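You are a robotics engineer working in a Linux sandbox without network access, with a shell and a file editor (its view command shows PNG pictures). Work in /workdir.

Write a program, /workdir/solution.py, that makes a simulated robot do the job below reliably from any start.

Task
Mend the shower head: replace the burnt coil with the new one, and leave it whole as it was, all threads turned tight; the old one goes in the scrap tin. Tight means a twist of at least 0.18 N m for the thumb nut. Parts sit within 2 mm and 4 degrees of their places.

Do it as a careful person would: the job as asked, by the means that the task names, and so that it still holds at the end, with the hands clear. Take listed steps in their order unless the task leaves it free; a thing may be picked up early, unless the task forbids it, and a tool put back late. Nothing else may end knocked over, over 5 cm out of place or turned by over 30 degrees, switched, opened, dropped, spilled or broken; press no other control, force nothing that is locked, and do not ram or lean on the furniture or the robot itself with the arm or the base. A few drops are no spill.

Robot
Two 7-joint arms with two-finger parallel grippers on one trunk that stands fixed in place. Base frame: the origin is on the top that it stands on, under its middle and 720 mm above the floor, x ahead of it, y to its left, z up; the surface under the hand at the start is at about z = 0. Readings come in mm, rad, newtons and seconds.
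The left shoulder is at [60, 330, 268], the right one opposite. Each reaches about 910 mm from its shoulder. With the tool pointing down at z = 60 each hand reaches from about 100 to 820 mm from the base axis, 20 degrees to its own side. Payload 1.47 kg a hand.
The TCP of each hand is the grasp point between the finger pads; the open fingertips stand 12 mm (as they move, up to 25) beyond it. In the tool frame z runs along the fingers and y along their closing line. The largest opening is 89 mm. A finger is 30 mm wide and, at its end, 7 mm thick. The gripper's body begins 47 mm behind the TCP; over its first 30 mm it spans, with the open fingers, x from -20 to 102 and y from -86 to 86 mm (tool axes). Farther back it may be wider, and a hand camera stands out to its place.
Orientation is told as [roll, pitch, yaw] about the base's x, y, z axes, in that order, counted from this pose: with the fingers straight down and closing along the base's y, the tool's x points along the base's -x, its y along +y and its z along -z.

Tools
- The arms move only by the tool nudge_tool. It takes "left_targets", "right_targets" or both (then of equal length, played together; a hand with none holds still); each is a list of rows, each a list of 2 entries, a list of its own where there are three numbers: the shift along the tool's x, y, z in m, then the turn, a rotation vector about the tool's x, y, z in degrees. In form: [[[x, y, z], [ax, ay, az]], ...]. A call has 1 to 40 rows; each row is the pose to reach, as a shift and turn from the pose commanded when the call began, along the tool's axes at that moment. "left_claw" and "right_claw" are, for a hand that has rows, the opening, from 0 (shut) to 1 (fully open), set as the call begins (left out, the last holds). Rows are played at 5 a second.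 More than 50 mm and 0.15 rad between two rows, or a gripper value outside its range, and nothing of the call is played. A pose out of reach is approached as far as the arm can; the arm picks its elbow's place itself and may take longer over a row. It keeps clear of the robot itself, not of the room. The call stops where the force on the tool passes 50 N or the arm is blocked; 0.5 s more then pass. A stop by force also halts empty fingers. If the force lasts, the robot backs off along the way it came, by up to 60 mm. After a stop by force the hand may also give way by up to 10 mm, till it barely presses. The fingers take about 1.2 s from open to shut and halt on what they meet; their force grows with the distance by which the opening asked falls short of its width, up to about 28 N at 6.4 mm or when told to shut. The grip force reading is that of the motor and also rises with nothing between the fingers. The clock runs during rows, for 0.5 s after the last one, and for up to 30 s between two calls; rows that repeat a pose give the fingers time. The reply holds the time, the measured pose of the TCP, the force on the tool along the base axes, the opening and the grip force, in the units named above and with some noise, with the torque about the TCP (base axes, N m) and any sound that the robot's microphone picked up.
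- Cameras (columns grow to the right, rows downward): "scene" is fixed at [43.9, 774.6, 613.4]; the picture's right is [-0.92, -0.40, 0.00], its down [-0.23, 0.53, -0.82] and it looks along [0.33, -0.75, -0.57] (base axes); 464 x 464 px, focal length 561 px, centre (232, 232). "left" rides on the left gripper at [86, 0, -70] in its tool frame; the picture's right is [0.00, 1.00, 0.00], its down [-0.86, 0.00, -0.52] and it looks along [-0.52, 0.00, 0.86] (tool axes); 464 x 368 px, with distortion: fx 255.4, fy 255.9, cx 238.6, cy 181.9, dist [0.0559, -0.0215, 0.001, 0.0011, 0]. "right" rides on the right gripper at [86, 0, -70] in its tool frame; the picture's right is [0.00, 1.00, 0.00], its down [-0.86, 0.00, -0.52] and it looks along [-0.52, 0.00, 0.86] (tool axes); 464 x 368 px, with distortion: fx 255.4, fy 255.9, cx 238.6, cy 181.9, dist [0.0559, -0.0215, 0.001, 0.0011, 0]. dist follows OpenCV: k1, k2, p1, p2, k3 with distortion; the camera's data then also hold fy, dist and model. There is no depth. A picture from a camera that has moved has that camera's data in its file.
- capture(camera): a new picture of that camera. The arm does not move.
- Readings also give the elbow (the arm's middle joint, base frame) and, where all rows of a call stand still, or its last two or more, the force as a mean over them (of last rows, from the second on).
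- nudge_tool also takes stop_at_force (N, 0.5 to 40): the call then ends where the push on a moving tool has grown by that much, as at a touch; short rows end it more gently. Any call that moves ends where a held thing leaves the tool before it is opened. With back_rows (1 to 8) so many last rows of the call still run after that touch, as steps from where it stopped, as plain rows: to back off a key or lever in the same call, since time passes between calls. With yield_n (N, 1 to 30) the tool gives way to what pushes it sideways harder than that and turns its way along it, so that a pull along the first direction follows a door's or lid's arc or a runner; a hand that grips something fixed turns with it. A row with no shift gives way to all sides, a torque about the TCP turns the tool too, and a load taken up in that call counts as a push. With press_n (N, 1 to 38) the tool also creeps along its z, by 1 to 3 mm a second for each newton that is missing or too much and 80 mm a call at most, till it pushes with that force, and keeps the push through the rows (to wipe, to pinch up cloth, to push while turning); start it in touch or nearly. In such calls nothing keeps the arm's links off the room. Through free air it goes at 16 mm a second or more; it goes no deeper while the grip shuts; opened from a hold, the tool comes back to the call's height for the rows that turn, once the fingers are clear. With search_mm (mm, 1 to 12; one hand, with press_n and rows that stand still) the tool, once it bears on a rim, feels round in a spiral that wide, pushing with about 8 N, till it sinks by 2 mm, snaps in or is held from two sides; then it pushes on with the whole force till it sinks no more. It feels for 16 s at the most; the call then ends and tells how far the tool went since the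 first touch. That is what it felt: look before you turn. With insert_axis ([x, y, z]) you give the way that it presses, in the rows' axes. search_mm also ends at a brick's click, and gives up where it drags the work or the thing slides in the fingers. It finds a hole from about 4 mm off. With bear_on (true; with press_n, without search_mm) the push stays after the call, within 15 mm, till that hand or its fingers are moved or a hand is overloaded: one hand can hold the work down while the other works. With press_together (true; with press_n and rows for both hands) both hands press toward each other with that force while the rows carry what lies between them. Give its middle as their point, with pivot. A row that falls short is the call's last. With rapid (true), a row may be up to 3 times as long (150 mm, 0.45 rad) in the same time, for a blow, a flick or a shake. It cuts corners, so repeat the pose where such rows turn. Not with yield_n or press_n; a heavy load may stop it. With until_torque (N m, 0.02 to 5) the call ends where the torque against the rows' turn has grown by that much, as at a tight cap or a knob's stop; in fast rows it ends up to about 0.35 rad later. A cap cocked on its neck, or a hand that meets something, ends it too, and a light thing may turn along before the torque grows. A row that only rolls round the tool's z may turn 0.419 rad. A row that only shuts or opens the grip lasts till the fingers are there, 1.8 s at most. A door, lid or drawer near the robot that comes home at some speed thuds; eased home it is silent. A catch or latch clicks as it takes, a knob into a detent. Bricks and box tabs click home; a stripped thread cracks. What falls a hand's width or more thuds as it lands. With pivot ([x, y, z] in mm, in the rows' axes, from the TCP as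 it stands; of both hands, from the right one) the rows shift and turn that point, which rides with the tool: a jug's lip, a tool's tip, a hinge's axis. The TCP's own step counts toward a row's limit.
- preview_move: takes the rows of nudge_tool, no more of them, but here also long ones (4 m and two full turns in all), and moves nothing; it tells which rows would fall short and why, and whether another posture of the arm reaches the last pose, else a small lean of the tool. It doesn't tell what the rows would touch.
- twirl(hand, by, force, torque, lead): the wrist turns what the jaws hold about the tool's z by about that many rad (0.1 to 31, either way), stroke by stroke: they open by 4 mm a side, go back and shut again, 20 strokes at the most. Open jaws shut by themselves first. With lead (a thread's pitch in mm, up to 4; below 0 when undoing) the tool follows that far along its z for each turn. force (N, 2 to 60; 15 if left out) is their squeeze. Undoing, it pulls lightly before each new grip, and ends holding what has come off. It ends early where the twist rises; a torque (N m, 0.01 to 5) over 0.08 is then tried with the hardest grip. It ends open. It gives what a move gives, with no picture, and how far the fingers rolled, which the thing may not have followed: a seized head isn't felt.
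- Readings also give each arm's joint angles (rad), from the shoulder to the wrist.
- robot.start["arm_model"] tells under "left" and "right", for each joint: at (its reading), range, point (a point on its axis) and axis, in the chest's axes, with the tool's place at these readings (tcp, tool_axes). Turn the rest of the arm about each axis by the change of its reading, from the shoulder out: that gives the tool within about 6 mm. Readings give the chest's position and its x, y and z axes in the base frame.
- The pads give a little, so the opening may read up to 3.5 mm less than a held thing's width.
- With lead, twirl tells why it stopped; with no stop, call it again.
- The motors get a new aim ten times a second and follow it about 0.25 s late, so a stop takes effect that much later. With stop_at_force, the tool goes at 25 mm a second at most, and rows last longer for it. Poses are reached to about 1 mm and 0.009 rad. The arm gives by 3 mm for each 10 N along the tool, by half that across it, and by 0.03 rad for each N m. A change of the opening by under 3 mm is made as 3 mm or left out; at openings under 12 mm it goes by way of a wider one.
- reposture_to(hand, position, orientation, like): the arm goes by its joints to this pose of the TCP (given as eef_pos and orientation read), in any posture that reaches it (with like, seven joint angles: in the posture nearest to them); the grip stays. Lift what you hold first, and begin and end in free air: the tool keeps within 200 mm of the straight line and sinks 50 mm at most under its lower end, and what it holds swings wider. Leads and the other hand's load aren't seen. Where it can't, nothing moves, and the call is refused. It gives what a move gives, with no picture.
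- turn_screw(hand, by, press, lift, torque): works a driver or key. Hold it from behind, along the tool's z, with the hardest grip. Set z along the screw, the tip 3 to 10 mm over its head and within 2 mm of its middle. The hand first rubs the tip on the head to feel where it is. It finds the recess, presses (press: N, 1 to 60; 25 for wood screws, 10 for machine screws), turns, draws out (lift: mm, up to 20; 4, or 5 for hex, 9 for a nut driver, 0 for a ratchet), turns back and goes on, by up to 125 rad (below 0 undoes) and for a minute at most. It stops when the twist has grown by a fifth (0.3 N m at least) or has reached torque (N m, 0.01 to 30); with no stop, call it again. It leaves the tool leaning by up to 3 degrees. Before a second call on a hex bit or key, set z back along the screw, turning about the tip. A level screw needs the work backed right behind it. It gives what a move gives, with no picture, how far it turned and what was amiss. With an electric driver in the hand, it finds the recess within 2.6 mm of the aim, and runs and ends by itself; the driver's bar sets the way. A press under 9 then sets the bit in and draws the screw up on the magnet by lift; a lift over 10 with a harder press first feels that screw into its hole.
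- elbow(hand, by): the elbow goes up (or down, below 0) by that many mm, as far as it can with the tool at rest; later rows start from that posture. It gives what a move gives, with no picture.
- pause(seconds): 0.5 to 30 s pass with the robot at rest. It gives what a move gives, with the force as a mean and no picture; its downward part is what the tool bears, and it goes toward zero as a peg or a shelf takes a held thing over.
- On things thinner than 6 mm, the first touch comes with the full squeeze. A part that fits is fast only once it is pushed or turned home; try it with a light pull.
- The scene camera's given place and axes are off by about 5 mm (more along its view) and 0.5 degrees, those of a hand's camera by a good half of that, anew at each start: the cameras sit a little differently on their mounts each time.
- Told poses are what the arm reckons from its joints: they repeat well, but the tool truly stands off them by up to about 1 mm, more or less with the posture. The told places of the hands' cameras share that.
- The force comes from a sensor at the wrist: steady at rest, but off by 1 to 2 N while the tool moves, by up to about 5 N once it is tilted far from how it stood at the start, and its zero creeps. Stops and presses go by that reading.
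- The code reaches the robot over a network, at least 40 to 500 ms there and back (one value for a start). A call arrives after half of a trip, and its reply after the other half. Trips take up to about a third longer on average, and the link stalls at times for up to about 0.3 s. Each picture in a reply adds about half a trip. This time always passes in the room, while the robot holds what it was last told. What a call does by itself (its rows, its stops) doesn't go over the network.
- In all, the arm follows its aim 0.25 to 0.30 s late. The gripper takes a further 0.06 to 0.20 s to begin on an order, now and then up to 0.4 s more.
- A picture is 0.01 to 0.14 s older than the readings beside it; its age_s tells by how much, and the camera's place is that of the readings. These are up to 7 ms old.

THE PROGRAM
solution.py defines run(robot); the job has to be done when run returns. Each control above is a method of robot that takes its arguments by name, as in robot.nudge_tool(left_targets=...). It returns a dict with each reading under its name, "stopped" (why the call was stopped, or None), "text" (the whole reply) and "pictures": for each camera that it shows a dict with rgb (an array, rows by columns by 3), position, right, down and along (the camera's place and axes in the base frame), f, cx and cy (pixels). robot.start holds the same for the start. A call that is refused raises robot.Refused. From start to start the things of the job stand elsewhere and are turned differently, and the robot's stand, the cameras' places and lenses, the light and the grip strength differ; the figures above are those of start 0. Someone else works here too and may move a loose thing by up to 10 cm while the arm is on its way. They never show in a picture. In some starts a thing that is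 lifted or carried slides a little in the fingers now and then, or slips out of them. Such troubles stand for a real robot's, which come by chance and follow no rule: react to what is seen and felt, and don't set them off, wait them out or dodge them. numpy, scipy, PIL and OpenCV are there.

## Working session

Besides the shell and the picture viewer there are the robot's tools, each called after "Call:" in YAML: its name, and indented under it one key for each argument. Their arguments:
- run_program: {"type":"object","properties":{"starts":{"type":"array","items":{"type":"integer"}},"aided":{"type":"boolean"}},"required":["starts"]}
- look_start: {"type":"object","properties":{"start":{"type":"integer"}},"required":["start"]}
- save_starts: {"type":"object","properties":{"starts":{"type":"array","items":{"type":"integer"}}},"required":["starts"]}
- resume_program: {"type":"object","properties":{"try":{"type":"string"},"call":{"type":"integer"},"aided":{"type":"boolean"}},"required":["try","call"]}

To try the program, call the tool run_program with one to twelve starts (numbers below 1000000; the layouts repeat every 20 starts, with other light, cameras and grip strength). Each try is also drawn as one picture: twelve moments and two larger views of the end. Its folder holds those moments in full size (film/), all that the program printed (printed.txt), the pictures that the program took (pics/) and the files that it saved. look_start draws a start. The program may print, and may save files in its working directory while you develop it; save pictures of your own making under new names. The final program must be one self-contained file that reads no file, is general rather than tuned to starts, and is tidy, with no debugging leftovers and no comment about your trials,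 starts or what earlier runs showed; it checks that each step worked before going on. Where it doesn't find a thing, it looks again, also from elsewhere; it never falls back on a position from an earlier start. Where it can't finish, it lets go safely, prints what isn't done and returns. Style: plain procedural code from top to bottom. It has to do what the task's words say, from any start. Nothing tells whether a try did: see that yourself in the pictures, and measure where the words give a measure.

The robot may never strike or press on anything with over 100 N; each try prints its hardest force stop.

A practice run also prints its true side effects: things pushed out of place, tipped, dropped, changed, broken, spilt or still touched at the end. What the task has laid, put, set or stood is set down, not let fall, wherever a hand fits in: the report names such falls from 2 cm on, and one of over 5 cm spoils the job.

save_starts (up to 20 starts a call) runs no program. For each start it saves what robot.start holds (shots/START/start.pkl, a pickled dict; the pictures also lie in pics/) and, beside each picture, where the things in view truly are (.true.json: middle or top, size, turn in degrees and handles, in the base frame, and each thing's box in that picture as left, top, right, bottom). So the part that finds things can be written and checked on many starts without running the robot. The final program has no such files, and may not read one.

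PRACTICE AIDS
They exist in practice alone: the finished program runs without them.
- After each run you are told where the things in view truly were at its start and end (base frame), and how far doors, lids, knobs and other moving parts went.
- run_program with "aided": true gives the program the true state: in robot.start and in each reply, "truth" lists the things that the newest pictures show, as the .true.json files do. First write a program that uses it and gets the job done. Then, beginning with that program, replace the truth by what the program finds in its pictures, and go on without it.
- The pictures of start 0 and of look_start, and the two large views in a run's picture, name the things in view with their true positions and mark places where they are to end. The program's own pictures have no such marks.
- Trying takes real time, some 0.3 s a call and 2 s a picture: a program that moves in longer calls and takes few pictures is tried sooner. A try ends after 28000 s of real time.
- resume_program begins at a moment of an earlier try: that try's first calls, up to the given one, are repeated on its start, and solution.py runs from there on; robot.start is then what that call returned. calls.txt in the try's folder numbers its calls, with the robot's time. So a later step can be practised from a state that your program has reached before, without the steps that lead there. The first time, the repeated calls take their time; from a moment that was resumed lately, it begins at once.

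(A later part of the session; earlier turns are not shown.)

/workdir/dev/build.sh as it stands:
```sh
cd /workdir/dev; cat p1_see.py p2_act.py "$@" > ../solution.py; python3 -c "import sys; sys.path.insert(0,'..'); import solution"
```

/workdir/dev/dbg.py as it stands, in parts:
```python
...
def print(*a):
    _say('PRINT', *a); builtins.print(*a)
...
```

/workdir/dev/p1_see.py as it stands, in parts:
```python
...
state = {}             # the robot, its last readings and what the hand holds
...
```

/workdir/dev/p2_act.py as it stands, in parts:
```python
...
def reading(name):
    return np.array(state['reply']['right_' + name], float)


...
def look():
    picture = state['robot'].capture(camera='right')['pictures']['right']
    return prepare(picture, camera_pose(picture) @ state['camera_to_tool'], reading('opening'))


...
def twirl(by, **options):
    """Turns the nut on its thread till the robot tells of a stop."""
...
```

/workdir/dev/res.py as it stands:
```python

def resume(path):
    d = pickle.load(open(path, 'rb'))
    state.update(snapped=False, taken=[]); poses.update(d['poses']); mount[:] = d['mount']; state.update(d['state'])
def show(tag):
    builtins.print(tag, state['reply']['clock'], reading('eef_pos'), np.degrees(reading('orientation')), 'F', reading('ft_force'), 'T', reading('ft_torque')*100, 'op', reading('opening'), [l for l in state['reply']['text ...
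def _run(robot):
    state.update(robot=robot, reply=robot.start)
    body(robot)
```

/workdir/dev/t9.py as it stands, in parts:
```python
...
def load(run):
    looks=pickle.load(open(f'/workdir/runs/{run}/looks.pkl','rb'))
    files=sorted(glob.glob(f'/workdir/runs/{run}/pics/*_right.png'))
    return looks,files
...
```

Call:
run_program:
  starts: [2,4,10,13,6,7,8,16]
  aided: true

```text
start 2: the program ran to its end; ended at 438 s after 144 calls; force stops 0; side effects: shower rose is still touched; picture: runs/019_start2/film.png
truly, at the start (base frame, mm): spray plate middle [225.0, -160.0, 103.0], turned -90.0 degrees; new coil middle [114.0, 33.0, 17.0], turned -71.0 degrees; thumb nut middle [225.0, -160.0, 137.0], turned -90.0 degrees; scrap tin top [230.0, 245.0, 13.0], turned -90.0 degrees; shower head leaflet middle [545.0, -32.0, 133.0], turned -92.0 degrees; shower repair board middle [285.0, 10.0, 5.0], turned -90.0 degrees; shower head body middle [249.0, -190.0, 74.0], turned -90.0 degrees; scrap tin middle [230.0, 245.0, 23.0], turned -90.0 degrees; yellow t-shirt middle [285.0, -532.0, 38.0], its own corners (two of the hem, then the upper outer ends) [[287.0, -605.0, 1.0], [277.0, -544.0, 1.0], [371.0, -477.0, 1.0], [205.0, -586.0, 1.0]], the middle of its top edge [287.0, -452.0, 12.0], 18% lying open
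truly, at the end (base frame, mm): heating chamber middle [225.0, -160.0, 85.0], turned -90.0 degrees; spray plate middle [225.0, -161.0, 201.0], turned -90.0 degrees; new coil middle [228.0, 6.0, 27.0], turned 91.0 degrees; thumb nut middle [316.0, -1.0, 17.0], turned 106.0 degrees; scrap tin top [230.0, 245.0, 13.0], turned -90.0 degrees; shower head body middle [249.0, -190.0, 74.0], turned -90.0 degrees; shower repair board middle [285.0, 10.0, 5.0], turned -90.0 degrees; shower head leaflet middle [545.0, -32.0, 133.0], turned -92.0 degrees; yellow t-shirt middle [285.0, -532.0, 38.0], its own corners (two of the hem, then the upper outer ends) [[287.0, -605.0, 1.0], [277.0, -544.0, 1.0], [371.0, -477.0, 1.0], [205.0, -586.0, 1.0]], the middle of its top edge [287.0, -452.0, 12.0], 18% lying open
Stopped: the hand cannot bring the spray plate to its place. Not done: open the head; put the burnt coil in the tin; fit the new coil; close the head; tighten the thumb nut.
The hand could not be cleared: the hand cannot bring the spray plate to its place.
END clock 438.1 calls 144

start 4: the program ran to its end; ended at 732 s after 505 calls; force stops 0; side effects: none; picture: runs/019_start4/film.png
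truly, at the start (base frame, mm): spray plate middle [275.0, -160.0, 103.0], turned -90.0 degrees; new coil middle [190.0, -23.0, 24.0], turned 31.0 degrees; thumb nut middle [275.0, -160.0, 137.0], turned -90.0 degrees; scrap tin top [280.0, 245.0, 13.0], turned -90.0 degrees; shower head leaflet middle [608.0, 18.0, 133.0], turned -88.0 degrees; shower head body middle [299.0, -190.0, 74.0], turned -90.0 degrees; yellow t-shirt middle [335.0, -532.0, 38.0], its own corners (two of the hem, then the upper outer ends) [[337.0, -605.0, 1.0], [327.0, -544.0, 1.0], [421.0, -477.0, 1.0], [255.0, -586.0, 1.0]], the middle of its top edge [337.0, -452.0, 12.0], 18% lying open; shower repair board middle [335.0, 10.0, 5.0], turned -90.0 degrees; scrap tin middle [280.0, 245.0, 23.0], turned -90.0 degrees
truly, at the end (base frame, mm): spray plate middle [275.0, -160.0, 103.0], turned -90.0 degrees; thumb nut middle [275.0, -160.0, 137.0], turned -67.0 degrees; burnt coil middle [280.0, 245.0, 31.0], turned -89.0 degrees; scrap tin top [280.0, 245.0, 13.0], turned -90.0 degrees; shower head body middle [299.0, -190.0, 74.0], turned -90.0 degrees; shower repair board middle [335.0, 10.0, 5.0], turned -90.0 degrees; shower head leaflet middle [608.0, 18.0, 133.0], turned -88.0 degrees
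The shower head is mended.
END clock 731.8 calls 505

start 10: the program ran to its end; ended at 1332 s after 544 calls; force stops 0; side effects: none; picture: runs/019_start10/film.png
truly, at the start (base frame, mm): spray plate middle [275.0, -210.0, 103.0], turned -90.0 degrees; new coil middle [169.0, 82.0, 16.0], turned -117.0 degrees; thumb nut middle [275.0, -210.0, 137.0], turned -90.0 degrees; scrap tin top [241.0, 180.0, 13.0], turned -81.0 degrees; shower head leaflet middle [606.0, -26.0, 133.0], turned -87.0 degrees; shower head body middle [299.0, -240.0, 74.0], turned -90.0 degrees; shower repair board middle [335.0, -40.0, 5.0], turned -90.0 degrees; yellow t-shirt middle [335.0, -582.0, 38.0], its own corners (two of the hem, then the upper outer ends) [[337.0, -655.0, 1.0], [327.0, -594.0, 1.0], [421.0, -527.0, 1.0], [255.0, -636.0, 1.0]], the middle of its top edge [337.0, -502.0, 12.0], 18% lying open; scrap tin middle [241.0, 180.0, 23.0], turned -81.0 degrees
truly, at the end (base frame, mm): spray plate middle [274.0, -210.0, 103.0], turned -85.0 degrees; thumb nut middle [275.0, -210.0, 137.0], turned 123.0 degrees; shower head body middle [299.0, -240.0, 74.0], turned -90.0 degrees; shower repair board middle [335.0, -40.0, 5.0], turned -90.0 degrees; shower head leaflet middle [606.0, -26.0, 133.0], turned -87.0 degrees
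trying again: the arm fell short
trying again: the new coil is not where it was
trying again: the thumb nut did not run down tight
The shower head is mended.
END clock 1332.2 calls 544

start 13: the program ran to its end; ended at 1105 s after 346 calls; force stops 1, the hardest at 50 N; side effects: none; picture: runs/019_start13/film.png
truly, at the start (base frame, mm): spray plate middle [225.0, -260.0, 103.0], turned -90.0 degrees; new coil middle [168.0, 0.0, 27.0], turned 135.0 degrees; thumb nut middle [225.0, -260.0, 137.0], turned -90.0 degrees; shower head leaflet middle [546.0, -143.0, 133.0], turned -90.0 degrees; shower head body middle [249.0, -290.0, 74.0], turned -90.0 degrees; shower repair board middle [285.0, -90.0, 5.0], turned -90.0 degrees; scrap tin middle [188.0, 134.0, 23.0], turned 63.0 degrees
truly, at the end (base frame, mm): spray plate middle [225.0, -260.0, 103.0], turned -87.0 degrees; thumb nut middle [225.0, -260.0, 137.0], turned -31.0 degrees; burnt coil middle [189.0, 135.0, 31.0], turned -91.0 degrees; scrap tin top [188.0, 134.0, 13.0], turned 63.0 degrees; shower head body middle [249.0, -290.0, 74.0], turned -90.0 degrees; shower repair board middle [285.0, -90.0, 5.0], turned -90.0 degrees; shower head leaflet middle [546.0, -143.0, 133.0], turned -90.0 degrees
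trying again: the new coil is not where it was
trying again: the thumb nut did not run down tight
The shower head is mended.
END clock 1104.9 calls 346

start 6: the program ran to its end; ended at 758 s after 291 calls; force stops 0; side effects: none; picture: runs/019_start6/film.png
truly, at the start (base frame, mm): spray plate middle [225.0, -160.0, 103.0], turned -90.0 degrees; new coil middle [169.0, 118.0, 27.0], turned 137.0 degrees; thumb nut middle [225.0, -160.0, 137.0], turned -90.0 degrees; shower head leaflet middle [554.0, -17.0, 133.0], turned -87.0 degrees; shower repair board middle [285.0, 10.0, 5.0], turned -90.0 degrees; shower head body middle [249.0, -190.0, 74.0], turned -90.0 degrees; scrap tin middle [230.0, 245.0, 23.0], turned -90.0 degrees; yellow t-shirt middle [285.0, -532.0, 38.0], its own corners (two of the hem, then the upper outer ends) [[287.0, -605.0, 1.0], [277.0, -544.0, 1.0], [371.0, -477.0, 1.0], [205.0, -586.0, 1.0]], the middle of its top edge [287.0, -452.0, 12.0], 18% lying open
truly, at the end (base frame, mm): spray plate middle [225.0, -159.0, 103.0], turned -91.0 degrees; thumb nut middle [225.0, -160.0, 137.0], turned -86.0 degrees; burnt coil middle [231.0, 245.0, 31.0], turned -88.0 degrees; scrap tin top [230.0, 245.0, 13.0], turned -90.0 degrees; shower head body middle [249.0, -190.0, 74.0], turned -90.0 degrees; shower repair board middle [285.0, 10.0, 5.0], turned -90.0 degrees; shower head leaflet middle [554.0, -17.0, 133.0], turned -87.0 degrees
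The shower head is mended.
END clock 757.5 calls 291

start 7: the program ran to its end; ended at 647 s after 281 calls; force stops 0; side effects: none; picture: runs/019_start7/film.png
truly, at the start (base frame, mm): spray plate middle [225.0, -160.0, 103.0], turned -90.0 degrees; new coil middle [165.0, -23.0, 27.0], turned 7.0 degrees; thumb nut middle [225.0, -160.0, 137.0], turned -90.0 degrees; scrap tin top [230.0, 245.0, 13.0], turned -90.0 degrees; shower head leaflet middle [574.0, 10.0, 133.0], turned -91.0 degrees; shower head body middle [249.0, -190.0, 74.0], turned -90.0 degrees; yellow t-shirt middle [285.0, -532.0, 38.0], its own corners (two of the hem, then the upper outer ends) [[287.0, -605.0, 1.0], [277.0, -544.0, 1.0], [371.0, -477.0, 1.0], [205.0, -586.0, 1.0]], the middle of its top edge [287.0, -452.0, 12.0], 18% lying open; shower repair board middle [285.0, 10.0, 5.0], turned -90.0 degrees
truly, at the end (base frame, mm): spray plate middle [225.0, -160.0, 103.0], turned -90.0 degrees; thumb nut middle [225.0, -160.0, 137.0], turned -93.0 degrees; burnt coil middle [229.0, 245.0, 31.0], turned -86.0 degrees; scrap tin top [230.0, 245.0, 13.0], turned -90.0 degrees; shower head body middle [249.0, -190.0, 74.0], turned -90.0 degrees; shower repair board middle [285.0, 10.0, 5.0], turned -90.0 degrees; shower head leaflet middle [574.0, 10.0, 133.0], turned -91.0 degrees
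The shower head is mended.
END clock 646.8 calls 281

start 8: the program ran to its end; ended at 293 s after 75 calls; force stops 0; side effects: shower rose is still touched; picture: runs/019_start8/film.png
truly, at the start (base frame, mm): spray plate middle [225.0, -110.0, 103.0], turned -90.0 degrees; new coil middle [228.0, 50.0, 27.0], turned -175.0 degrees; thumb nut middle [225.0, -110.0, 137.0], turned -90.0 degrees; scrap tin top [255.0, 272.0, 13.0], turned -79.0 degrees; shower head leaflet middle [551.0, 56.0, 133.0], turned -88.0 degrees; shower head body middle [249.0, -140.0, 74.0], turned -90.0 degrees; shower repair board middle [285.0, 60.0, 5.0], turned -90.0 degrees; scrap tin middle [255.0, 272.0, 23.0], turned -79.0 degrees
truly, at the end (base frame, mm): heating chamber middle [225.0, -110.0, 85.0], turned -90.0 degrees; spray plate middle [225.0, -110.0, 201.0], turned -90.0 degrees; new coil middle [228.0, 50.0, 27.0], turned -175.0 degrees; thumb nut middle [319.0, 49.0, 17.0], turned -93.0 degrees; scrap tin top [255.0, 272.0, 13.0], turned -79.0 degrees; shower head body middle [249.0, -140.0, 74.0], turned -90.0 degrees; shower repair board middle [285.0, 60.0, 5.0], turned -90.0 degrees; shower head leaflet middle [551.0, 56.0, 133.0], turned -88.0 degrees; yellow t-shirt middle [285.0, -482.0, 38.0], its own corners (two of the hem, then the upper outer ends) [[287.0, -555.0, 1.0], [277.0, -494.0, 1.0], [371.0, -427.0, 1.0], [205.0, -536.0, 1.0]], the middle of its top edge [287.0, -402.0, 12.0], 18% lying open; scrap tin middle [255.0, 272.0, 23.0], turned -79.0 degrees
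Stopped: the hand cannot bring the spray plate to its place. Not done: open the head; put the burnt coil in the tin; fit the new coil; close the head; tighten the thumb nut.
The hand could not be cleared: the hand cannot bring the spray plate to its place.
END clock 292.1 calls 75

start 16: the program ran to its end; ended at 445 s after 210 calls; force stops 0; side effects: none; picture: runs/019_start16/film.png
truly, at the start (base frame, mm): spray plate middle [225.0, -160.0, 103.0], turned -90.0 degrees; new coil middle [167.0, 107.0, 27.0], turned 132.0 degrees; thumb nut middle [225.0, -160.0, 137.0], turned -90.0 degrees; scrap tin top [213.0, 223.0, 13.0], turned -9.0 degrees; shower head leaflet middle [548.0, 29.0, 133.0], turned -94.0 degrees; shower repair board middle [285.0, 10.0, 5.0], turned -90.0 degrees; shower head body middle [249.0, -190.0, 74.0], turned -90.0 degrees; scrap tin middle [213.0, 223.0, 23.0], turned -9.0 degrees
truly, at the end (base frame, mm): heating chamber middle [383.0, -246.0, 35.0], turned -71.0 degrees; spray plate middle [327.0, 19.0, 35.0], turned -75.0 degrees; new coil middle [225.0, -160.0, 87.0], turned 89.0 degrees; thumb nut middle [222.0, 0.0, 17.0], turned -94.0 degrees; burnt coil middle [214.0, 223.0, 31.0], turned -89.0 degrees; scrap tin top [213.0, 223.0, 13.0], turned -9.0 degrees; shower head body middle [249.0, -190.0, 74.0], turned -90.0 degrees; shower head leaflet middle [548.0, 29.0, 133.0], turned -94.0 degrees; shower repair board middle [285.0, 10.0, 5.0], turned -90.0 degrees
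trying again: the heating chamber is not where it was
Stopped: the hand cannot get at the heating chamber. Not done: close the head; tighten the thumb nut.
END clock 444.6 calls 210
```

```bash
cd /workdir; f() { grep -v "follow\|preview" $1 | sed 's/stopped in row \([0-9]*\) (right hand): the force on the tool changed.*/touch/' | cut -c1-$2; }; echo START2; f runs/019_start2/log.txt 200 | sed -n 8,45p; echo START16;  tail -22 runs/019_start16/log.txt | cut -c1-230
```

```text
START2
 34   40.2 > handle new coil park
 34   40.2  > grasp new coil
 44   51.4   inhand new coil mid [ 9.1  0.  12.1] d [-0.   0.   0.1] rot [ 0.  0. -0.] score 0.65 op 33.3 est [114.4  31.1  17.4] ([115.0, 33.0, 17.0], -71.0, 90)
 45   53.1  > park
 45   53.1   > bring [251] 25
 48   56.0    inhand new coil mid [ 9.   0.  12.2] d [0. 0. 0.] rot [ 0.1  0.4 -0.1] score 0.58 op 33.3 est [300.7   3.6  50. ] ([302.0, 5.0, 50.0], -134.0, 89)
 50   58.1   bring = <[313.1  -8.3  25.7] h-109.7 t89.2>
 52   59.6    . nudge {'stop_at_force': 3} [293.9, 10.8, 38.9] F [0.1, 0.1, 0.6] op 33.3 touch
 52   61.7   lower_to <[313.1  -8.3  25.7] h-109.7 t89.2> = 1.03
 54   64.3  > grasp new coil
 64   77.9   inhand new coil mid [-8.6  0.2 19.6] d [ 0.  0. -0.] rot [-0. -0.  0.] score 0.62 op 33.5 est [301.    4.4  26.3] ([302.0, 5.0, 26.0], -134.0, 90)
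 65   79.5  > park
 65   79.5   > bring [251] 25
 70   87.6    inhand new coil mid [-8.5  0.2 19.6] d [ 0.3  0.  -0.7] rot [-0.  -0.5 -0.2] score 0.71 op 33.5 est [324.6  39.4  51.8] ([326.0, 41.0, 51.0], 141.0, 1)
 71   88.8   bring = <[324.5  40.4   9. ] h140.9 t0.0>
 73   90.3    . nudge {'stop_at_force': 3} [312.3, 34.2, 43.7] F [0.8, 0.3, 0.6] op 33.5 touch
 73   92.6   lower_to <[324.5  40.4   9. ] h140.9 t0.0> = 0.62
 75   95.2  > grasp new coil
 88  118.5   inhand new coil mid [-0.4 -0.1 21.3] d [ 0.3 -0.  -0.7] rot [ 0.1 -0.9  0.2] score 0.60 op 34.3 est [327.2  41.8  27.7] ([326.0, 42.0, 27.0], 141.0, 0)
 89  120.1  > park
 89  120.1   > bring [1782] 25
 94  124.2    inhand new coil mid [-0.1 -0.1 20.6] d [ 0.1 -0.   0.1] rot [ 0.   0.5 -0.3] score 0.65 op 34.3 est [227.5   5.1  51.9] ([227.0, 6.0, 52.0], 91.0, 0)
 98  128.0   bring = <[228.4   4.7   9. ] h90.4 t0.0>
100  129.5    . nudge {'stop_at_force': 3} [228.9, 5.2, 48.6] F [0.1, -0.2, 0.5] op 34.3 touch
100  131.9   lower_to <[228.4   4.7   9. ] h90.4 t0.0> = 0.27
102  134.5 > handle thumb nut park
102  134.5  > grasp thumb nut
115  147.5   inhand thumb nut mid [-0.9  0.1 20. ] d [ 0.2 -0.  -0.4] rot [-0.   3.7  0.1] score 0.69 op 28.9 est [ 225.6 -160.4  137.1] ([225.0, -160.0, 137.0], -90.0, 0)
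115  147.5  > take_off_stud thumb nut
116  147.5    . twirl {'by': -25} [225.3, -160.4, 159.3] F [0.3, 0.3, -0.3] op 43.7  
117  212.0    . twirl {'by': -25} [225.9, -160.5, 160.4] F [0.0, 0.1, -0.1] op 44.5  
118  277.4    . twirl {'by': -25} [225.6, -160.6, 163.1] F [0.2, 0.1, 0.0] op 44.5  
119  342.7    . twirl {'by': -25} [225.0, -160.9, 170.2] F [0.2, 0.2, -0.4] op 28.9 it has come off its thread and is still held 
119  405.6   twirl -25 = it has come off its thread and is still held
120  406.4  > park
120  406.4   > bring [1659] 25
126  415.2    inhand thumb nut mid [-0.7  0.  19.7] d [-0.6 -0.   0.8] rot [-0.  -0.3  0.1] score 0.75 op 28.9 est [318.4  -0.9  41.2] ([317.0, -1.0, 42.0], 106.0, 1)
126  415.2   bring = <[318.5  -1.4   9. ] h14.9 t0.0>
START16
170  388.2    bring = <[ 225.7 -159.8   69. ] h87.9 t0.0>
173  392.6    lower_to <[ 225.7 -159.8  138. ] h87.9 t0.0> 9 = -8.42
175  395.5     . nudge {'stop_at_force': 3} [226.2, -159.6, 114.6] F [-0.7, 0.0, -0.1] op 34.0 stopped in row 4 (right hand): the force on the tool changed by as much as was asked; the  
175  396.9    lower_to <[ 225.7 -159.8   69. ] h87.9 t0.0> 3 = 6.38
176  396.9    . nudge {'press_n': 6, 'yield_n': 2} [226.3, -159.3, 114.4] F [-1.2, -0.2, 4.3] op 34.0  
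177  399.6    . nudge {'press_n': 1, 'yield_n': 1} [226.2, -159.9, 114.5] F [0.7, 0.0, 0.0] op 34.0  
177  401.9   slide_onto_stud = <[ 225.7 -159.8   69. ] h87.9 t0.0>
180  403.7    . nudge {'stop_at_force': 3} [225.9, -159.6, 111.5] F [0.1, -0.3, -0.4] op 34.0 stopped in row 6 (right hand): the force on the tool changed by as much as was asked; the  
180  405.5   lower_to <[ 225.7 -159.8   69. ] h87.9 t0.0> 3 = 3.28
181  405.5   . nudge {'press_n': 22, 'yield_n': 2} [226.3, -160.0, 107.7] F [-2.2, 0.3, 21.3] op 34.0  ['heard: snap']
182  408.2   . nudge {'press_n': 1, 'yield_n': 1} [226.2, -160.0, 107.7] F [0.2, 0.5, -0.3] op 34.0  
190  417.8 see_on_stud new coil = <[ 225.7 -159.7   70.8] h87.3 t0.0>
190  417.8 > handle heating chamber refit
190  417.8  > grasp heating chamber
193  421.0   follow heating chamber <[ 356.3 -287.3    9. ] h14.8 t0.0> agr 0.54 d [ 0.  -0.1 -0. ] ([355.0, -287.0, 35.0], -75.0, 0)
195  423.8   follow heating chamber None agr 0.07  ([383.0, -246.0, 35.0], -71.0, 0)
195  423.8  PRINT trying again: the heating chamber is not where it was
195  423.8  > recover
197  426.2  > find heating chamber
209  442.4   fit_near [2] heating chamber [ 385.8 -249.6   30.5] = <[ 384.5 -245.4    9. ] h0.3 t0.0>
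209  442.4  > grasp heating chamber
209  442.4 PRINT Stopped: the hand cannot get at the heating chamber. Not done: close the head; tighten the thumb nut.
```

```bash
cd /workdir; f() { sed 's/stopped in row \([0-9]*\) (right hand): the force on the tool changed.*/touch/' $1 | cut -c1-$2; }; echo START13; f runs/019_start13/log.txt 230 | grep -v preview | grep -n -B9 -A14 "not where" ; f runs/019_start13/log.txt 260 | grep -v "preview" | sed -n '/handle thumb nut screw_on/,$p' | head -50
```

```text
START13
67-141  376.8    inhand burnt coil mid [-0.2 -0.2 21.8] d [-0.2  0.   0.2] rot [0.1 0.1 0.4] score 0.60 op 34.3 est [187.2 135.6  80.6] ([187.0, 135.0, 81.0], -90.0, 0)
68-145  381.6   bring = <[187.5 135.   13. ] h90.3 t0.0>
69-146  381.6   follow scrap tin <[186.7 134.6   9. ] h63.5 t0.0> agr 0.70 d [-0.8 -0.4  0. ] ([188.0, 134.0, 23.0], 63.0, 0)
70-148  384.6    . nudge {'stop_at_force': 3} [187.7, 135.0, 52.9] F [0.2, 0.4, 0.3] op 34.3 touch
71-148  387.1   lower_to <[187.5 135.   13. ] h90.3 t0.0> = 0.19
72-150  389.9 > handle new coil plug_in
73-150  389.9  > grasp new coil
74-153  394.6   follow new coil <[167.2   0.4   9. ] h134.3 t0.0> agr 0.63 d [-0.8 -0.1  0. ] ([168.0, 0.0, 27.0], 135.0, 0)
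75-155  397.7   follow new coil None agr 0.04  ([259.0, 42.0, 27.0], 130.0, 0)
76:155  397.7  PRINT trying again: the new coil is not where it was
77-155  397.7  > recover
78-157  400.8  > find new coil
79-169  420.1   fit_near [2] new coil [257.9  43.8  22.5] = <[258.5  42.3   9. ] h130.4 t0.0>
80-169  420.1  > grasp new coil
81-172  425.9   follow new coil <[259.3  42.5   9. ] h130.8 t0.0> agr 0.68 d [0.7 0.2 0. ] ([259.0, 42.0, 27.0], 130.0, 0)
82-174  429.0   follow new coil <[259.1  42.5   9. ] h130.7 t0.0> agr 0.64 d [-0.2 -0.   0. ] ([259.0, 42.0, 27.0], 130.0, 0)
83-176  431.9   follow new coil <[259.   42.5   9. ] h130.1 t0.0> agr 0.61 d [-0.1  0.1  0. ] ([259.0, 42.0, 27.0], 130.0, 0)
84-179  435.0   follow new coil <[259.2  42.5   9. ] h130.2 t0.0> agr 0.51 d [0.1 0.  0. ] ([259.0, 42.0, 27.0], 130.0, 0)
85-179  435.0   inhand new coil mid [ 0.3 -0.2 21.7] d [-0.1  0.  -0.1] rot [ 0.  -0.8  0.1] score 0.58 op 34.3 est [259.2  42.6  27.1] ([259.0, 42.0, 27.0], 130.0, 0)
86-180  436.9  > plug_in
87-180  436.9   > slide_onto_stud
88-180  436.9    > bring [2] 84.00
89-184  441.1     inhand new coil mid [ 0.2 -0.2 21.6] d [-0.2 -0.   0.2] rot [ 0.   0.1 -0.3] score 0.61 op 34.3 est [ 226.3 -259.8  170.5] ([225.0, -260.0, 171.0], 91.0, 0)
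90-185  442.6    bring = <[ 225.8 -260.    69. ] h90.3 t0.0>
266  553.2 > handle thumb nut screw_on
266  553.2  > grasp thumb nut
269  556.8   follow thumb nut <[ 224.3 -100.9    9. ] h44.6 t0.0> agr 0.75 d [ 0.4 -0.5  0. ] ([224.0, -101.0, 17.0], -46.0, 0)
271  559.9   follow thumb nut <[ 224.3 -100.8    9. ] h44.6 t0.0> agr 0.68 d [ 0.   0.2 -0. ] ([224.0, -101.0, 17.0], -46.0, 0)
273  562.9   follow thumb nut <[ 224.3 -100.7    9. ] h44.6 t0.0> agr 0.54 d [-0.   0.1 -0. ] ([224.0, -101.0, 17.0], -46.0, 0)
275  565.0   follow thumb nut <[ 224.9 -100.7    9. ] h44.6 t0.0> agr 0.51 d [ 0.6  0.  -0. ] ([224.0, -101.0, 17.0], -46.0, 0)
275  565.0   inhand thumb nut mid [ 0.2 -0.2 20.1] d [ 0.3 -0.  -0.4] rot [-0.   2.1  0. ] score 0.65 op 30.0 est [ 224.6 -100.7   17.1] ([224.0, -101.0, 17.0], -46.0, 0)
276  566.9  > screw_on
276  566.9   > bring [3] 24.00
280  570.4    inhand thumb nut mid [ 0.5 -0.3 19.7] d [-0.1  0.   0.2] rot [-0.   0.2  0. ] score 0.65 op 30.0 est [ 226.2 -259.4  161.1] ([225.0, -259.0, 162.0], -30.0, 0)
284  575.0   bring = <[ 225.8 -260.   129. ] h59.9 t0.0>
286  576.2    . nudge {'stop_at_force': 3} [225.9, -260.5, 163.5] F [0.8, -0.8, -2.4] op 30.0 touch
286  578.0   lower_to <[ 225.8 -260.   138. ] h59.9 t0.0> 4 = -2.30
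287  578.0    . twirl {'by': 31, 'torque': 0.3} [225.1, -260.0, 158.0] F [-0.1, 0.3, 0.2] op 44.9  
288  648.4    . twirl {'by': 31, 'torque': 0.3} [224.2, -261.7, 156.9] F [-2.5, 0.0, 3.4] op 28.7 the force on the tool passed its limit at 50 N (the readings are from after the stop); the ['stops so far: 1, the hardest at 50 N']
288  706.2   twirl 31 = the force on the tool passed its limit at 50 N (the readings are from after the stop); the commanded pose is n
289  706.2   . nudge {'right_claw': 0.550561797752809} [224.1, -261.7, 156.8] F [-0.2, 0.3, 0.5] op 49.2  ['stops so far: 1, the hardest at 50 N']
290  708.0   . nudge {} [223.6, -261.8, 212.6] F [0.1, 0.3, 0.5] op 49.2  ['stops so far: 1, the hardest at 50 N']
290  709.4  PRINT trying again: the thumb nut did not run down tight
290  709.4  > recover
291  709.4   . nudge {'right_claw': 0.6179775280898876} [223.6, -261.9, 212.2] F [0.0, 0.4, 0.3] op 55.1  ['stops so far: 1, the hardest at 50 N']
292  710.7   . nudge {} [223.6, -262.3, 251.9] F [-0.1, 0.5, 0.4] op 55.1  ['stops so far: 1, the hardest at 50 N']
292  712.1  > find thumb nut
294  712.1   . nudge {'right_claw': 1.0} [340.4, -130.2, 380.7] F [-0.2, 0.1, 0.4] op 88.8  ['stops so far: 1, the hardest at 50 N']
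297  716.8   . nudge {'right_claw': 1.0} [340.4, 129.9, 380.4] F [-0.2, 0.4, 0.5] op 88.8  ['stops so far: 1, the hardest at 50 N']
300  719.7   . nudge {'right_claw': 1.0} [287.8, -199.3, 148.8] F [0.0, 0.4, 0.7] op 88.8  ['stops so far: 1, the hardest at 50 N']
303  725.5   . nudge {'right_claw': 1.0} [288.5, -199.7, 150.2] F [-0.3, 0.3, 0.4] op 88.8  ['stops so far: 1, the hardest at 50 N']
304  728.8   fit_near [2] thumb nut [ 288.2 -199.9   19.3] = <[ 291.  -215.4   16.1] h173.3 t88.3>
306  728.8    . nudge {'right_claw': 1.0} [225.6, -259.8, 189.6] F [-0.3, 0.3, 0.5] op 88.8  ['stops so far: 1, the hardest at 50 N']
309  731.1    . nudge {'right_claw': 1.0} [225.9, -260.2, 190.7] F [-0.3, 0.5, 0.4] op 88.8  ['stops so far: 1, the hardest at 50 N']
310  734.2   see_on_stud thumb nut = <[ 225.2 -259.8  130.7] h0.0 t0.0>
310  734.2  > grasp thumb nut
312  734.2   . nudge {'right_claw': 0.550561797752809} [225.3, -260.1, 243.2] F [-0.2, 0.5, 0.3] op 48.8  ['stops so far: 1, the hardest at 50 N']
313  739.4   follow thumb nut <[ 224.8 -259.9  130.7] h0.0 t0.0> agr 0.76 d [-0.4 -0.1 -0. ] ([225.0, -260.0, 138.0], -166.0, 0)
314  739.4   . nudge {'stop_at_force': 6} [224.7, -259.9, 198.3] F [-0.3, 0.4, 0.4] op 48.8  ['stops so far: 1, the hardest at 50 N']
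315  742.4   follow thumb nut <[ 224.8 -259.8  130.7] h0.0 t0.0> agr 0.68 d [-0.  0. -0.] ([225.0, -260.0, 138.0], -166.0, 0)
316  742.4   . nudge {'stop_at_force': 6} [225.1, -259.9, 157.7] F [-0.5, 0.4, 0.3] op 48.8  ['stops so far: 1, the hardest at 50 N']
317  745.7   follow thumb nut <[ 224.7 -259.7  130.7] h0.0 t0.0> agr 0.58 d [-0.1  0.1 -0. ] ([225.0, -260.0, 138.0], -166.0, 0)
318  745.7   . nudge {'right_claw': 0.0} [225.2, -259.7, 158.0] F [-0.2, 1.7, 0.4] op 30.0  ['stops so far: 1, the hardest at 50 N']
319  747.8   follow thumb nut <[ 224.4 -259.6  130.7] h0.0 t0.0> agr 0.51 d [-0.3  0.1  0. ] ([225.0, -260.0, 138.0], -166.0, 0)
319  747.8   inhand thumb nut mid [ 1.3 -0.1 19.8] d [-1.1 -0.   0.3] rot [-0.   3.3  0.1] score 0.65 op 30.0 est [ 225.5 -259.9  138.1] ([225.0, -260.0, 138.0], -166.0, 0)
319  747.8  > take_off_stud thumb nut
320  747.8    . twirl {'by': -25} [224.8, -260.0, 161.0] F [-0.4, 0.5, 0.2] op 44.9  ['stops so far: 1, the hardest at 50 N']
321  813.0    . twirl {'by': -25} [225.3, -260.0, 163.6] F [-0.3, 0.5, -0.1] op 44.9  ['stops so far: 1, the hardest at 50 N']
322  877.3    . twirl {'by': -25} [225.0, -259.9, 171.0] F [0.0, 0.3, -0.2] op 30.0 it has come off its thread and is still held ['stops so far: 1, the hardest at 50 N']
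322  924.9   twirl -25 = it has come off its thread and is still held
323  924.9   . nudge {} [224.8, -260.1, 177.3] F [-0.1, 0.6, -0.3] op 30.0  ['stops so far: 1, the hardest at 50 N']
323  925.9  > screw_on
323  925.9   > bring [3] 24.00
325  925.9    . nudge {} [224.4, -260.2, 180.4] F [0.0, 0.4, -0.2] op 30.0  ['stops so far: 1, the hardest at 50 N']
```

```bash
cd /workdir; f() { sed 's/stopped in row \([0-9]*\) (right hand): the force on the tool changed.*/touch/' $1 | cut -c1-$2; }; f runs/019_start10/log.txt 260 | grep -v "follow" | grep -B12 -A6 "fell short" ; f runs/019_start10/log.txt 260 | grep -v "preview\|follow" | sed -n '/handle thumb nut screw_on/,$p' | head -42; grep -c preview runs/019_start4/log.txt; grep -h "twirl {'by': 31" runs/01[79]_*/log.txt | cut -c1-120;  python3 - <<'E'
import json,glob
for s in (0,13,16):
  for f in glob.glob(f'shots/{s}/pics/*scene.true.json'):
    j=json.load(open(f))
    print([t for t in (j if isinstance(j,list) else j['things']) if 'leaflet' in t['name']])
E
```

```text
168  442.1   lower_to <[ 404.7 -337.6    9. ] h14.9 t0.0> = 0.48
176  450.7 see_on_stud burnt coil = <[ 274.3 -210.6   68.8] h89.5 t0.0>
176  450.7 > handle burnt coil scrap
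176  450.7  > grasp burnt coil
185  463.8   inhand burnt coil mid [-0.4 -0.5 21.7] d [-0.4  0.   0.3] rot [ 0.  -0.5 -0.2] score 0.60 op 34.4 est [ 274.6 -210.3   86.7] ([275.0, -210.0, 87.0], -90.0, 0)
185  463.8  > take_off_stud burnt coil
186  463.8   . nudge {} [273.3, -210.8, 124.5] F [0.1, -0.3, -1.1] op 34.4  ['heard: pop']
187  469.9  > scrap
187  469.9   > bring [15] 50 [1]
192  479.4    . nudge {} [237.9, 180.3, 135.1] F [0.2, -0.2, -1.0] op 34.0  ['right hand out of reach, approached as far as the arm can: row 12 (row 12: joint 5, 7 at its end (1 is at the shoulder); short by 3.0 mm and 0.14 rad)']
193  482.6    . nudge {} [237.0, 180.9, 135.0] F [0.2, -0.4, -1.2] op 34.0  ['right hand out of reach, approached as far as the arm can: row 1 (row 1: joint 5, 7 at its end (1 is at the shoulder); short by 2.0 mm and 0.122 rad)']
194  483.6    . nudge {} [235.9, 181.9, 134.8] F [0.0, -0.2, -0.9] op 34.0  ['right hand out of reach, approached as far as the arm can: row 1 (row 1: joint 5, 7 at its end (1 is at the shoulder); short by 2.0 mm and 0.122 rad)']
194  484.6  PRINT trying again: the arm fell short
194  484.6  > recover
196  487.1   inhand burnt coil mid [-0.8 -0.5 22. ] d [-0.2 -0.1  0.3] rot [ 0.2 -0.1 -4.6] score 0.68 op 34.0 est [235.2 180.3 172.3] ([236.0, 180.0, 172.0], 160.0, 0)
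196  487.1   > park
196  487.1    > bring [282] 25
197  487.1     preview right hand would fall short: row 2, 3, 4, 5 (row 2: joint 5, 7 at its end (1 is at the shoulder); short by 59.0 mm and 0.663 rad; another posture of t
198  487.1     preview right hand would fall short: row 2, 3, 4, 5 (row 2: joint 5, 7 at its end (1 is at the shoulder); short by 61.0 mm and 0.663 rad; another posture of t
473  759.1 > handle thumb nut screw_on
473  759.1  > grasp thumb nut
485  774.2   inhand thumb nut mid [ 0.1 -0.5 19.3] d [ 0.5 -0.  -0.8] rot [-0.   3.2  0. ] score 0.59 op 30.0 est [366.6 -50.1  17.5] ([367.0, -50.0, 17.0], -75.0, 0)
486  776.2  > screw_on
486  776.2   > bring [3] 24.00
490  779.7    inhand thumb nut mid [ 0.6 -0.5 18.5] d [-0.4 -0.   0.4] rot [-0.  -0.3 -0. ] score 0.73 op 30.0 est [ 273.5 -210.4  160.3] ([274.0, -210.0, 161.0], -59.0, 0)
490  779.7   bring = <[ 273.9 -210.5  129. ] h30.3 t0.0>
493  782.6    . nudge {'stop_at_force': 3} [274.5, -210.4, 162.9] F [0.7, -0.6, -0.2] op 30.0 touch
493  784.8   lower_to <[ 273.9 -210.5  138. ] h30.3 t0.0> 4 = -2.12
494  784.8    . twirl {'by': 31, 'torque': 0.3} [274.3, -210.3, 160.2] F [0.4, -0.2, -0.8] op 44.8  
495  853.4    . twirl {'by': 31, 'torque': 0.3} [275.3, -210.3, 158.6] F [0.1, -0.2, -0.6] op 44.8  
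496  919.0    . twirl {'by': 31, 'torque': 0.3} [274.8, -210.1, 158.2] F [0.2, -0.5, -0.5] op 45.2 the twist at the wrist rose to the torque asked for 
496  945.9   twirl 31 = the twist at the wrist rose to the torque asked for
498  949.0  PRINT trying again: the thumb nut did not run down tight
498  949.0  > recover
500  951.9  > find thumb nut
508  957.7   see_on_stud thumb nut = <[ 274.2 -210.5  129. ] h0.5 t0.0>
508  957.7  > grasp thumb nut
517  969.8   inhand thumb nut mid [-0.  -0.5 19.9] d [-0.4  0.   0.3] rot [ 0.   3.3 -0.2] score 0.68 op 29.6 est [ 274.4 -210.1  136.3] ([275.0, -210.0, 137.0], -67.0, 0)
517  969.8  > take_off_stud thumb nut
518  969.8    . twirl {'by': -25} [274.5, -209.8, 159.2] F [0.2, -0.7, -0.6] op 44.4  
519 1039.3    . twirl {'by': -25} [274.5, -210.3, 161.9] F [0.2, 0.1, -0.7] op 44.4  
520 1102.8    . twirl {'by': -25} [275.1, -210.8, 168.9] F [0.6, 0.0, -0.9] op 29.1 it has come off its thread and is still held 
520 1148.8   twirl -25 = it has come off its thread and is still held
521 1150.1  > screw_on
521 1150.1   > bring [3] 24.00
526 1157.6    inhand thumb nut mid [-0.4 -0.5 20.2] d [-0.1  0.  -0.5] rot [-0.  -0.6 -0.1] score 0.74 op 29.1 est [ 273.3 -210.9  160.8] ([273.0, -210.0, 162.0], 134.0, 0)
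529 1161.5   bring = <[ 273.9 -210.5  129. ] h15.0 t0.0>
532 1163.7    . nudge {'stop_at_force': 3} [274.7, -210.4, 163.5] F [0.8, -0.8, -0.2] op 29.1 touch
532 1165.7   lower_to <[ 273.9 -210.5  138. ] h15.0 t0.0> 4 = -2.10
533 1165.7    . twirl {'by': 31, 'torque': 0.3} [274.7, -210.3, 160.5] F [0.2, 0.0, -0.9] op 44.4  
534 1232.5    . twirl {'by': 31, 'torque': 0.3} [275.0, -210.1, 158.3] F [0.0, 0.0, -0.9] op 44.4  
535 1296.2    . twirl {'by': 31, 'torque': 0.3} [274.2, -210.4, 157.8] F [0.2, 0.1, -0.8] op 44.4 the twist at the wrist rose to the torque asked for 
535 1322.0   twirl 31 = the twist at the wrist rose to the torque asked for
543 1330.2 see_on_stud thumb nut = <[ 274.  -210.4  128.6] h0.6 t0.0>
543 1330.2 PRINT The shower head is mended.
206
275  627.2    . twirl {'by': 31, 'torque': 0.3} [225.3, -109.8, 161.5] F [0.3, 0.5, 0.1] op 44.4  
276  692.0    . twirl {'by': 31, 'torque': 0.3} [224.0, -109.4, 157.8] F [0.3, 0.1, 0.8] op 44.4  
277  760.6    . twirl {'by': 31, 'torque': 0.3} [224.9, -110.0, 156.6] F [0.4, 0.4, 0.4] op 44.4 the twist at the wrist 
270  510.5    . twirl {'by': 31, 'torque': 0.3} [224.9, -110.0, 161.9] F [-0.7, 0.0, -0.3] op 44.5  
271  577.3    . twirl {'by': 31, 'torque': 0.3} [224.8, -109.8, 158.2] F [-0.6, -0.1, -0.2] op 44.5  
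272  642.1    . twirl {'by': 31, 'torque': 0.3} [224.8, -110.1, 157.3] F [-0.9, -0.1, 0.0] op 44.5 the twist at the wris
494  784.8    . twirl {'by': 31, 'torque': 0.3} [274.3, -210.3, 160.2] F [0.4, -0.2, -0.8] op 44.8  
495  853.4    . twirl {'by': 31, 'torque': 0.3} [275.3, -210.3, 158.6] F [0.1, -0.2, -0.6] op 44.8  
496  919.0    . twirl {'by': 31, 'torque': 0.3} [274.8, -210.1, 158.2] F [0.2, -0.5, -0.5] op 45.2 the twist at the wris
533 1165.7    . twirl {'by': 31, 'torque': 0.3} [274.7, -210.3, 160.5] F [0.2, 0.0, -0.9] op 44.4  
534 1232.5    . twirl {'by': 31, 'torque': 0.3} [275.0, -210.1, 158.3] F [0.0, 0.0, -0.9] op 44.4  
535 1296.2    . twirl {'by': 31, 'torque': 0.3} [274.2, -210.4, 157.8] F [0.2, 0.1, -0.8] op 44.4 the twist at the wrist
287  578.0    . twirl {'by': 31, 'torque': 0.3} [225.1, -260.0, 158.0] F [-0.1, 0.3, 0.2] op 44.9  
288  648.4    . twirl {'by': 31, 'torque': 0.3} [224.2, -261.7, 156.9] F [-2.5, 0.0, 3.4] op 28.7 the force on the tool 
335  937.0    . twirl {'by': 31, 'torque': 0.3} [223.8, -260.6, 160.3] F [0.3, 0.6, -0.1] op 44.6  ['stops so far: 1, th
336 1004.4    . twirl {'by': 31, 'torque': 0.3} [225.0, -260.4, 155.4] F [0.2, 0.6, -0.4] op 43.9  ['stops so far: 1, th
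337 1069.7    . twirl {'by': 31, 'torque': 0.3} [224.8, -260.1, 155.0] F [0.2, 0.6, -0.1] op 44.6 the twist at the wrist
494  568.2    . twirl {'by': 31, 'torque': 0.3} [274.8, -160.8, 158.9] F [-0.2, -0.7, 0.4] op 44.8  
495  636.8    . twirl {'by': 31, 'torque': 0.3} [274.8, -161.1, 155.2] F [-0.4, -0.6, 0.5] op 44.8  
496  699.7    . twirl {'by': 31, 'torque': 0.3} [274.7, -160.8, 155.0] F [-0.2, -0.4, 0.2] op 44.4 the twist at the wris
280  592.5    . twirl {'by': 31, 'torque': 0.3} [224.9, -159.7, 158.5] F [-0.5, 0.0, 0.3] op 44.4  
281  659.6    . twirl {'by': 31, 'torque': 0.3} [224.8, -159.2, 155.6] F [-0.2, 0.1, 0.1] op 44.4  
282  724.8    . twirl {'by': 31, 'torque': 0.3} [224.7, -159.7, 155.9] F [-0.2, 0.2, -0.1] op 44.1 the twist at the wris
270  484.8    . twirl {'by': 31, 'torque': 0.3} [224.1, -160.6, 160.2] F [-0.2, -0.2, 0.4] op 44.8  
271  552.6    . twirl {'by': 31, 'torque': 0.3} [224.3, -160.2, 156.6] F [-0.1, -0.3, 0.4] op 44.8  
272  616.6    . twirl {'by': 31, 'torque': 0.3} [224.5, -160.1, 156.6] F [-0.2, -0.3, 0.3] op 44.5 the twist at the wris
[{'name': 'shower head leaflet', 'centre': [563.0, 109.0, 133.0], 'size': [420.0, 193.0, 265.0], 'yaw': -89.0, 'tilt': 0, 'foot_top_z': [0.0, 265.0], 'box': [0, 72, 209, 350]}]
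[{'name': 'shower head leaflet', 'centre': [546.0, -143.0, 133.0], 'size': [420.0, 193.0, 265.0], 'yaw': -90.0, 'tilt': 0, 'foot_top_z': [0.0, 265.0], 'box': [0, 73, 197, 298]}]
[{'name': 'shower head leaflet', 'centre': [548.0, 29.0, 133.0], 'size': [420.0, 193.0, 265.0], 'yaw': -94.0, 'tilt': 0, 'foot_top_z': [0.0, 265.0], 'box': [236, 85, 440, 290]}]
```

View /workdir/runs/019_start13/film.png

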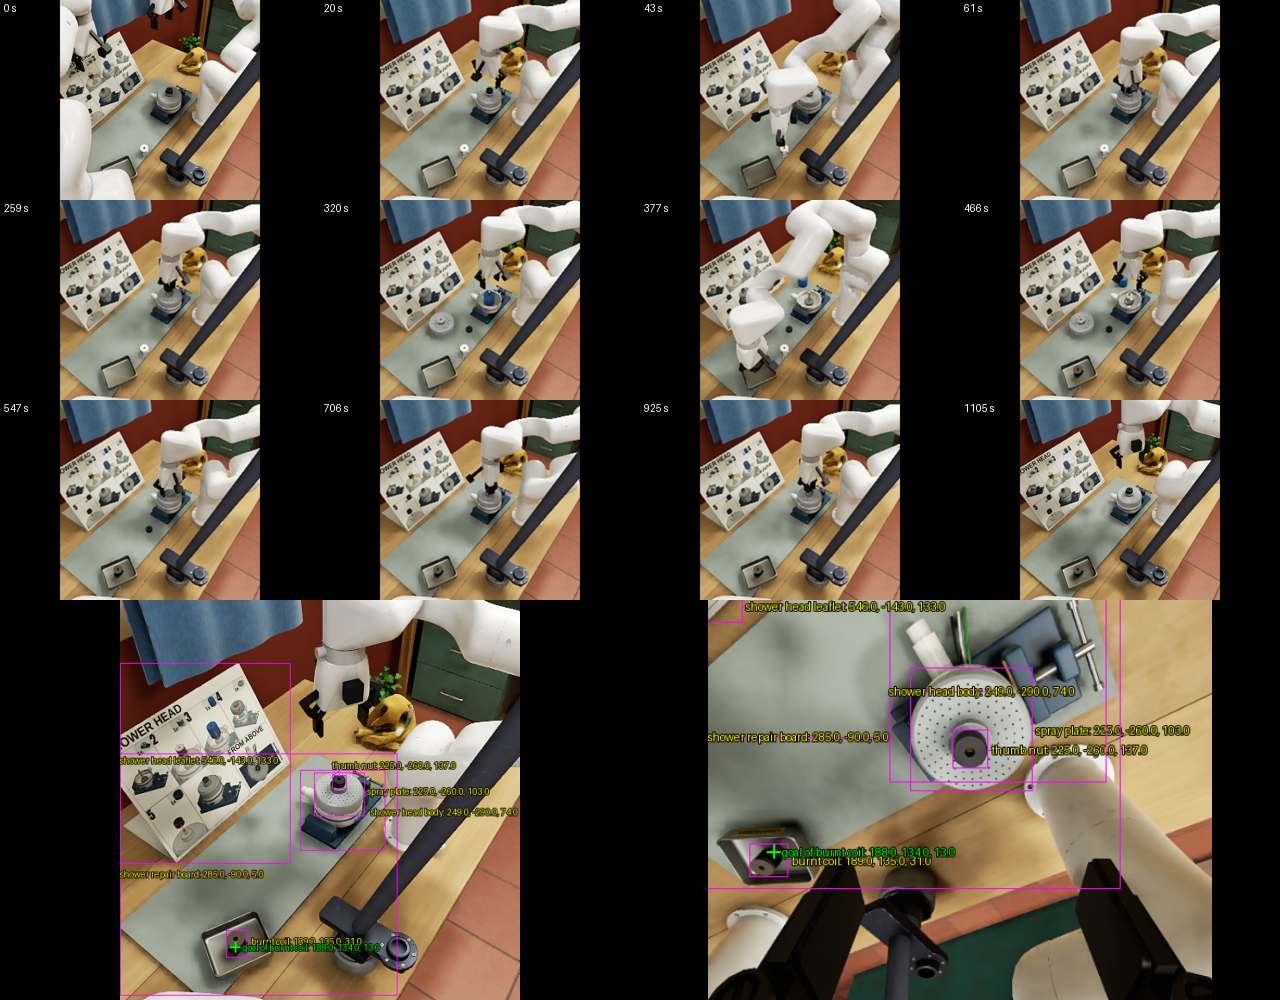

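```bash
cd /workdir/dev; sed -n 286,292p ../runs/019_start13/calls.txt | cut -c1-300; ls ../runs/019_start13/state_* | tr '\n' ' '; cat > e1.py <<'E'
def body(robot):
    resume('/workdir/runs/019_start13/state_275.pkl')
    show('start'); builtins.print(reading('joint angles')*57.3)
    state['reply'] = robot.twirl(hand='right', by=31, force=25, lead=1.25, torque=0.3)
    show('twirl'); builtins.print(reading('joint angles')*57.3, [l for l in state['reply']['text'].split('\n') if not l.startswith(('left', 'right_', 'chest', 'clock'))])
    look()
    for k in range(4):
        state['reply'] = robot.twirl(hand='right', by=4, force=25, lead=1.25, torque=0.3)
        show('twirl'); builtins.print(reading('joint angles')*57.3, [l for l in state['reply']['text'].split('\n') if not l.startswith(('left', 'right_', 'chest', 'clock'))])
        if state['reply']['stopped']: break
E
bash build.sh dbg.py res.py e1.py
```

```text
286 578.0 s nudge_tool
287 648.4 s twirl
288 706.2 s twirl
289 708.0 s nudge_tool
290 709.4 s nudge_tool
291 710.7 s nudge_tool
292 712.1 s nudge_tool
../runs/019_start13/state_107.pkl ../runs/019_start13/state_118.pkl ../runs/019_start13/state_134.pkl ../runs/019_start13/state_150.pkl ../runs/019_start13/state_179.pkl ../runs/019_start13/state_193.pkl ../runs/019_start13/state_211.pkl ../runs/019_start13/state_229.pkl ../runs/019_start13/state_244.pkl ../runs/019_start13/state_260.pkl ../runs/019_start13/state_275.pkl ../runs/019_start13/state_319.pkl ../runs/019_start13/state_339.pkl ../runs/019_start13/state_48.pkl ../runs/019_start13/state_65.pkl ../runs/019_start13/state_78.pkl ../runs/019_start13/state_92.pkl 
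```

Call:
resume_program:
  try: "019_start13"
  call: 287
  aided: true

```text
start 13: the program ran to its end; ended at 738 s after 3 calls; force stops 0; side effects: none; picture: runs/020_start13/film.png
truly, at the start (base frame, mm): spray plate middle [225.0, -260.0, 103.0], turned -90.0 degrees; new coil middle [168.0, 0.0, 27.0], turned 135.0 degrees; thumb nut middle [225.0, -260.0, 137.0], turned -90.0 degrees; shower head leaflet middle [546.0, -143.0, 133.0], turned -90.0 degrees; shower head body middle [249.0, -290.0, 74.0], turned -90.0 degrees; shower repair board middle [285.0, -90.0, 5.0], turned -90.0 degrees; scrap tin middle [188.0, 134.0, 23.0], turned 63.0 degrees
truly, at the end (base frame, mm): spray plate middle [226.0, -260.0, 103.0], turned -89.0 degrees; thumb nut middle [225.0, -260.0, 137.0], turned -83.0 degrees; burnt coil middle [189.0, 134.0, 31.0], turned -91.0 degrees; scrap tin top [188.0, 134.0, 13.0], turned 63.0 degrees; shower head body middle [249.0, -290.0, 74.0], turned -90.0 degrees; shower repair board middle [285.0, -90.0, 5.0], turned -90.0 degrees; shower head leaflet middle [546.0, -143.0, 133.0], turned -90.0 degrees; yellow t-shirt middle [285.0, -632.0, 38.0], its own corners (two of the hem, then the upper outer ends) [[287.0, -705.0, 1.0], [277.0, -644.0, 1.0], [371.0, -577.0, 1.0], [204.0, -686.0, 1.0]], the middle of its top edge [287.0, -552.0, 12.0], 18% lying open; scrap tin middle [188.0, 134.0, 23.0], turned 63.0 degrees
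start 648.4 [ 225.  -260.1  157.9] [ 0.1 -0.6 69.8] F [-0.1  0.3  0.2] T [-4.  0.  0.] op 44.9 [] None
[-12.6 -76.1  32.7 171.9  32.5  82.9 102. ]
twirl 713.0 [ 225.  -260.3  154.3] [-0.9 -0.2 59.1] F [-0.2  0.3  0.4] T [-4. -3.  0.] op 44.6 [] None
[-12.  -77.5  34.3 172.7  33.4  82.7 113.1] ['fingers rolled: 15.882', 'strokes: 6']
twirl 738.2 [ 225.1 -260.1  154.3] [ -0.1   0.5 143.8] F [-0.3  0.3  0.4] T [-4. -5.  1.] op 44.6 [] the twist at the wrist rose to the torque asked for
[  7.4 -68.6  16.5 174.1  15.7  73.8  45.4] ['fingers rolled: 1.466', 'strokes: 3', 'stopped: the twist at the wrist rose to the torque asked for']
END clock 738.2 calls 3
```

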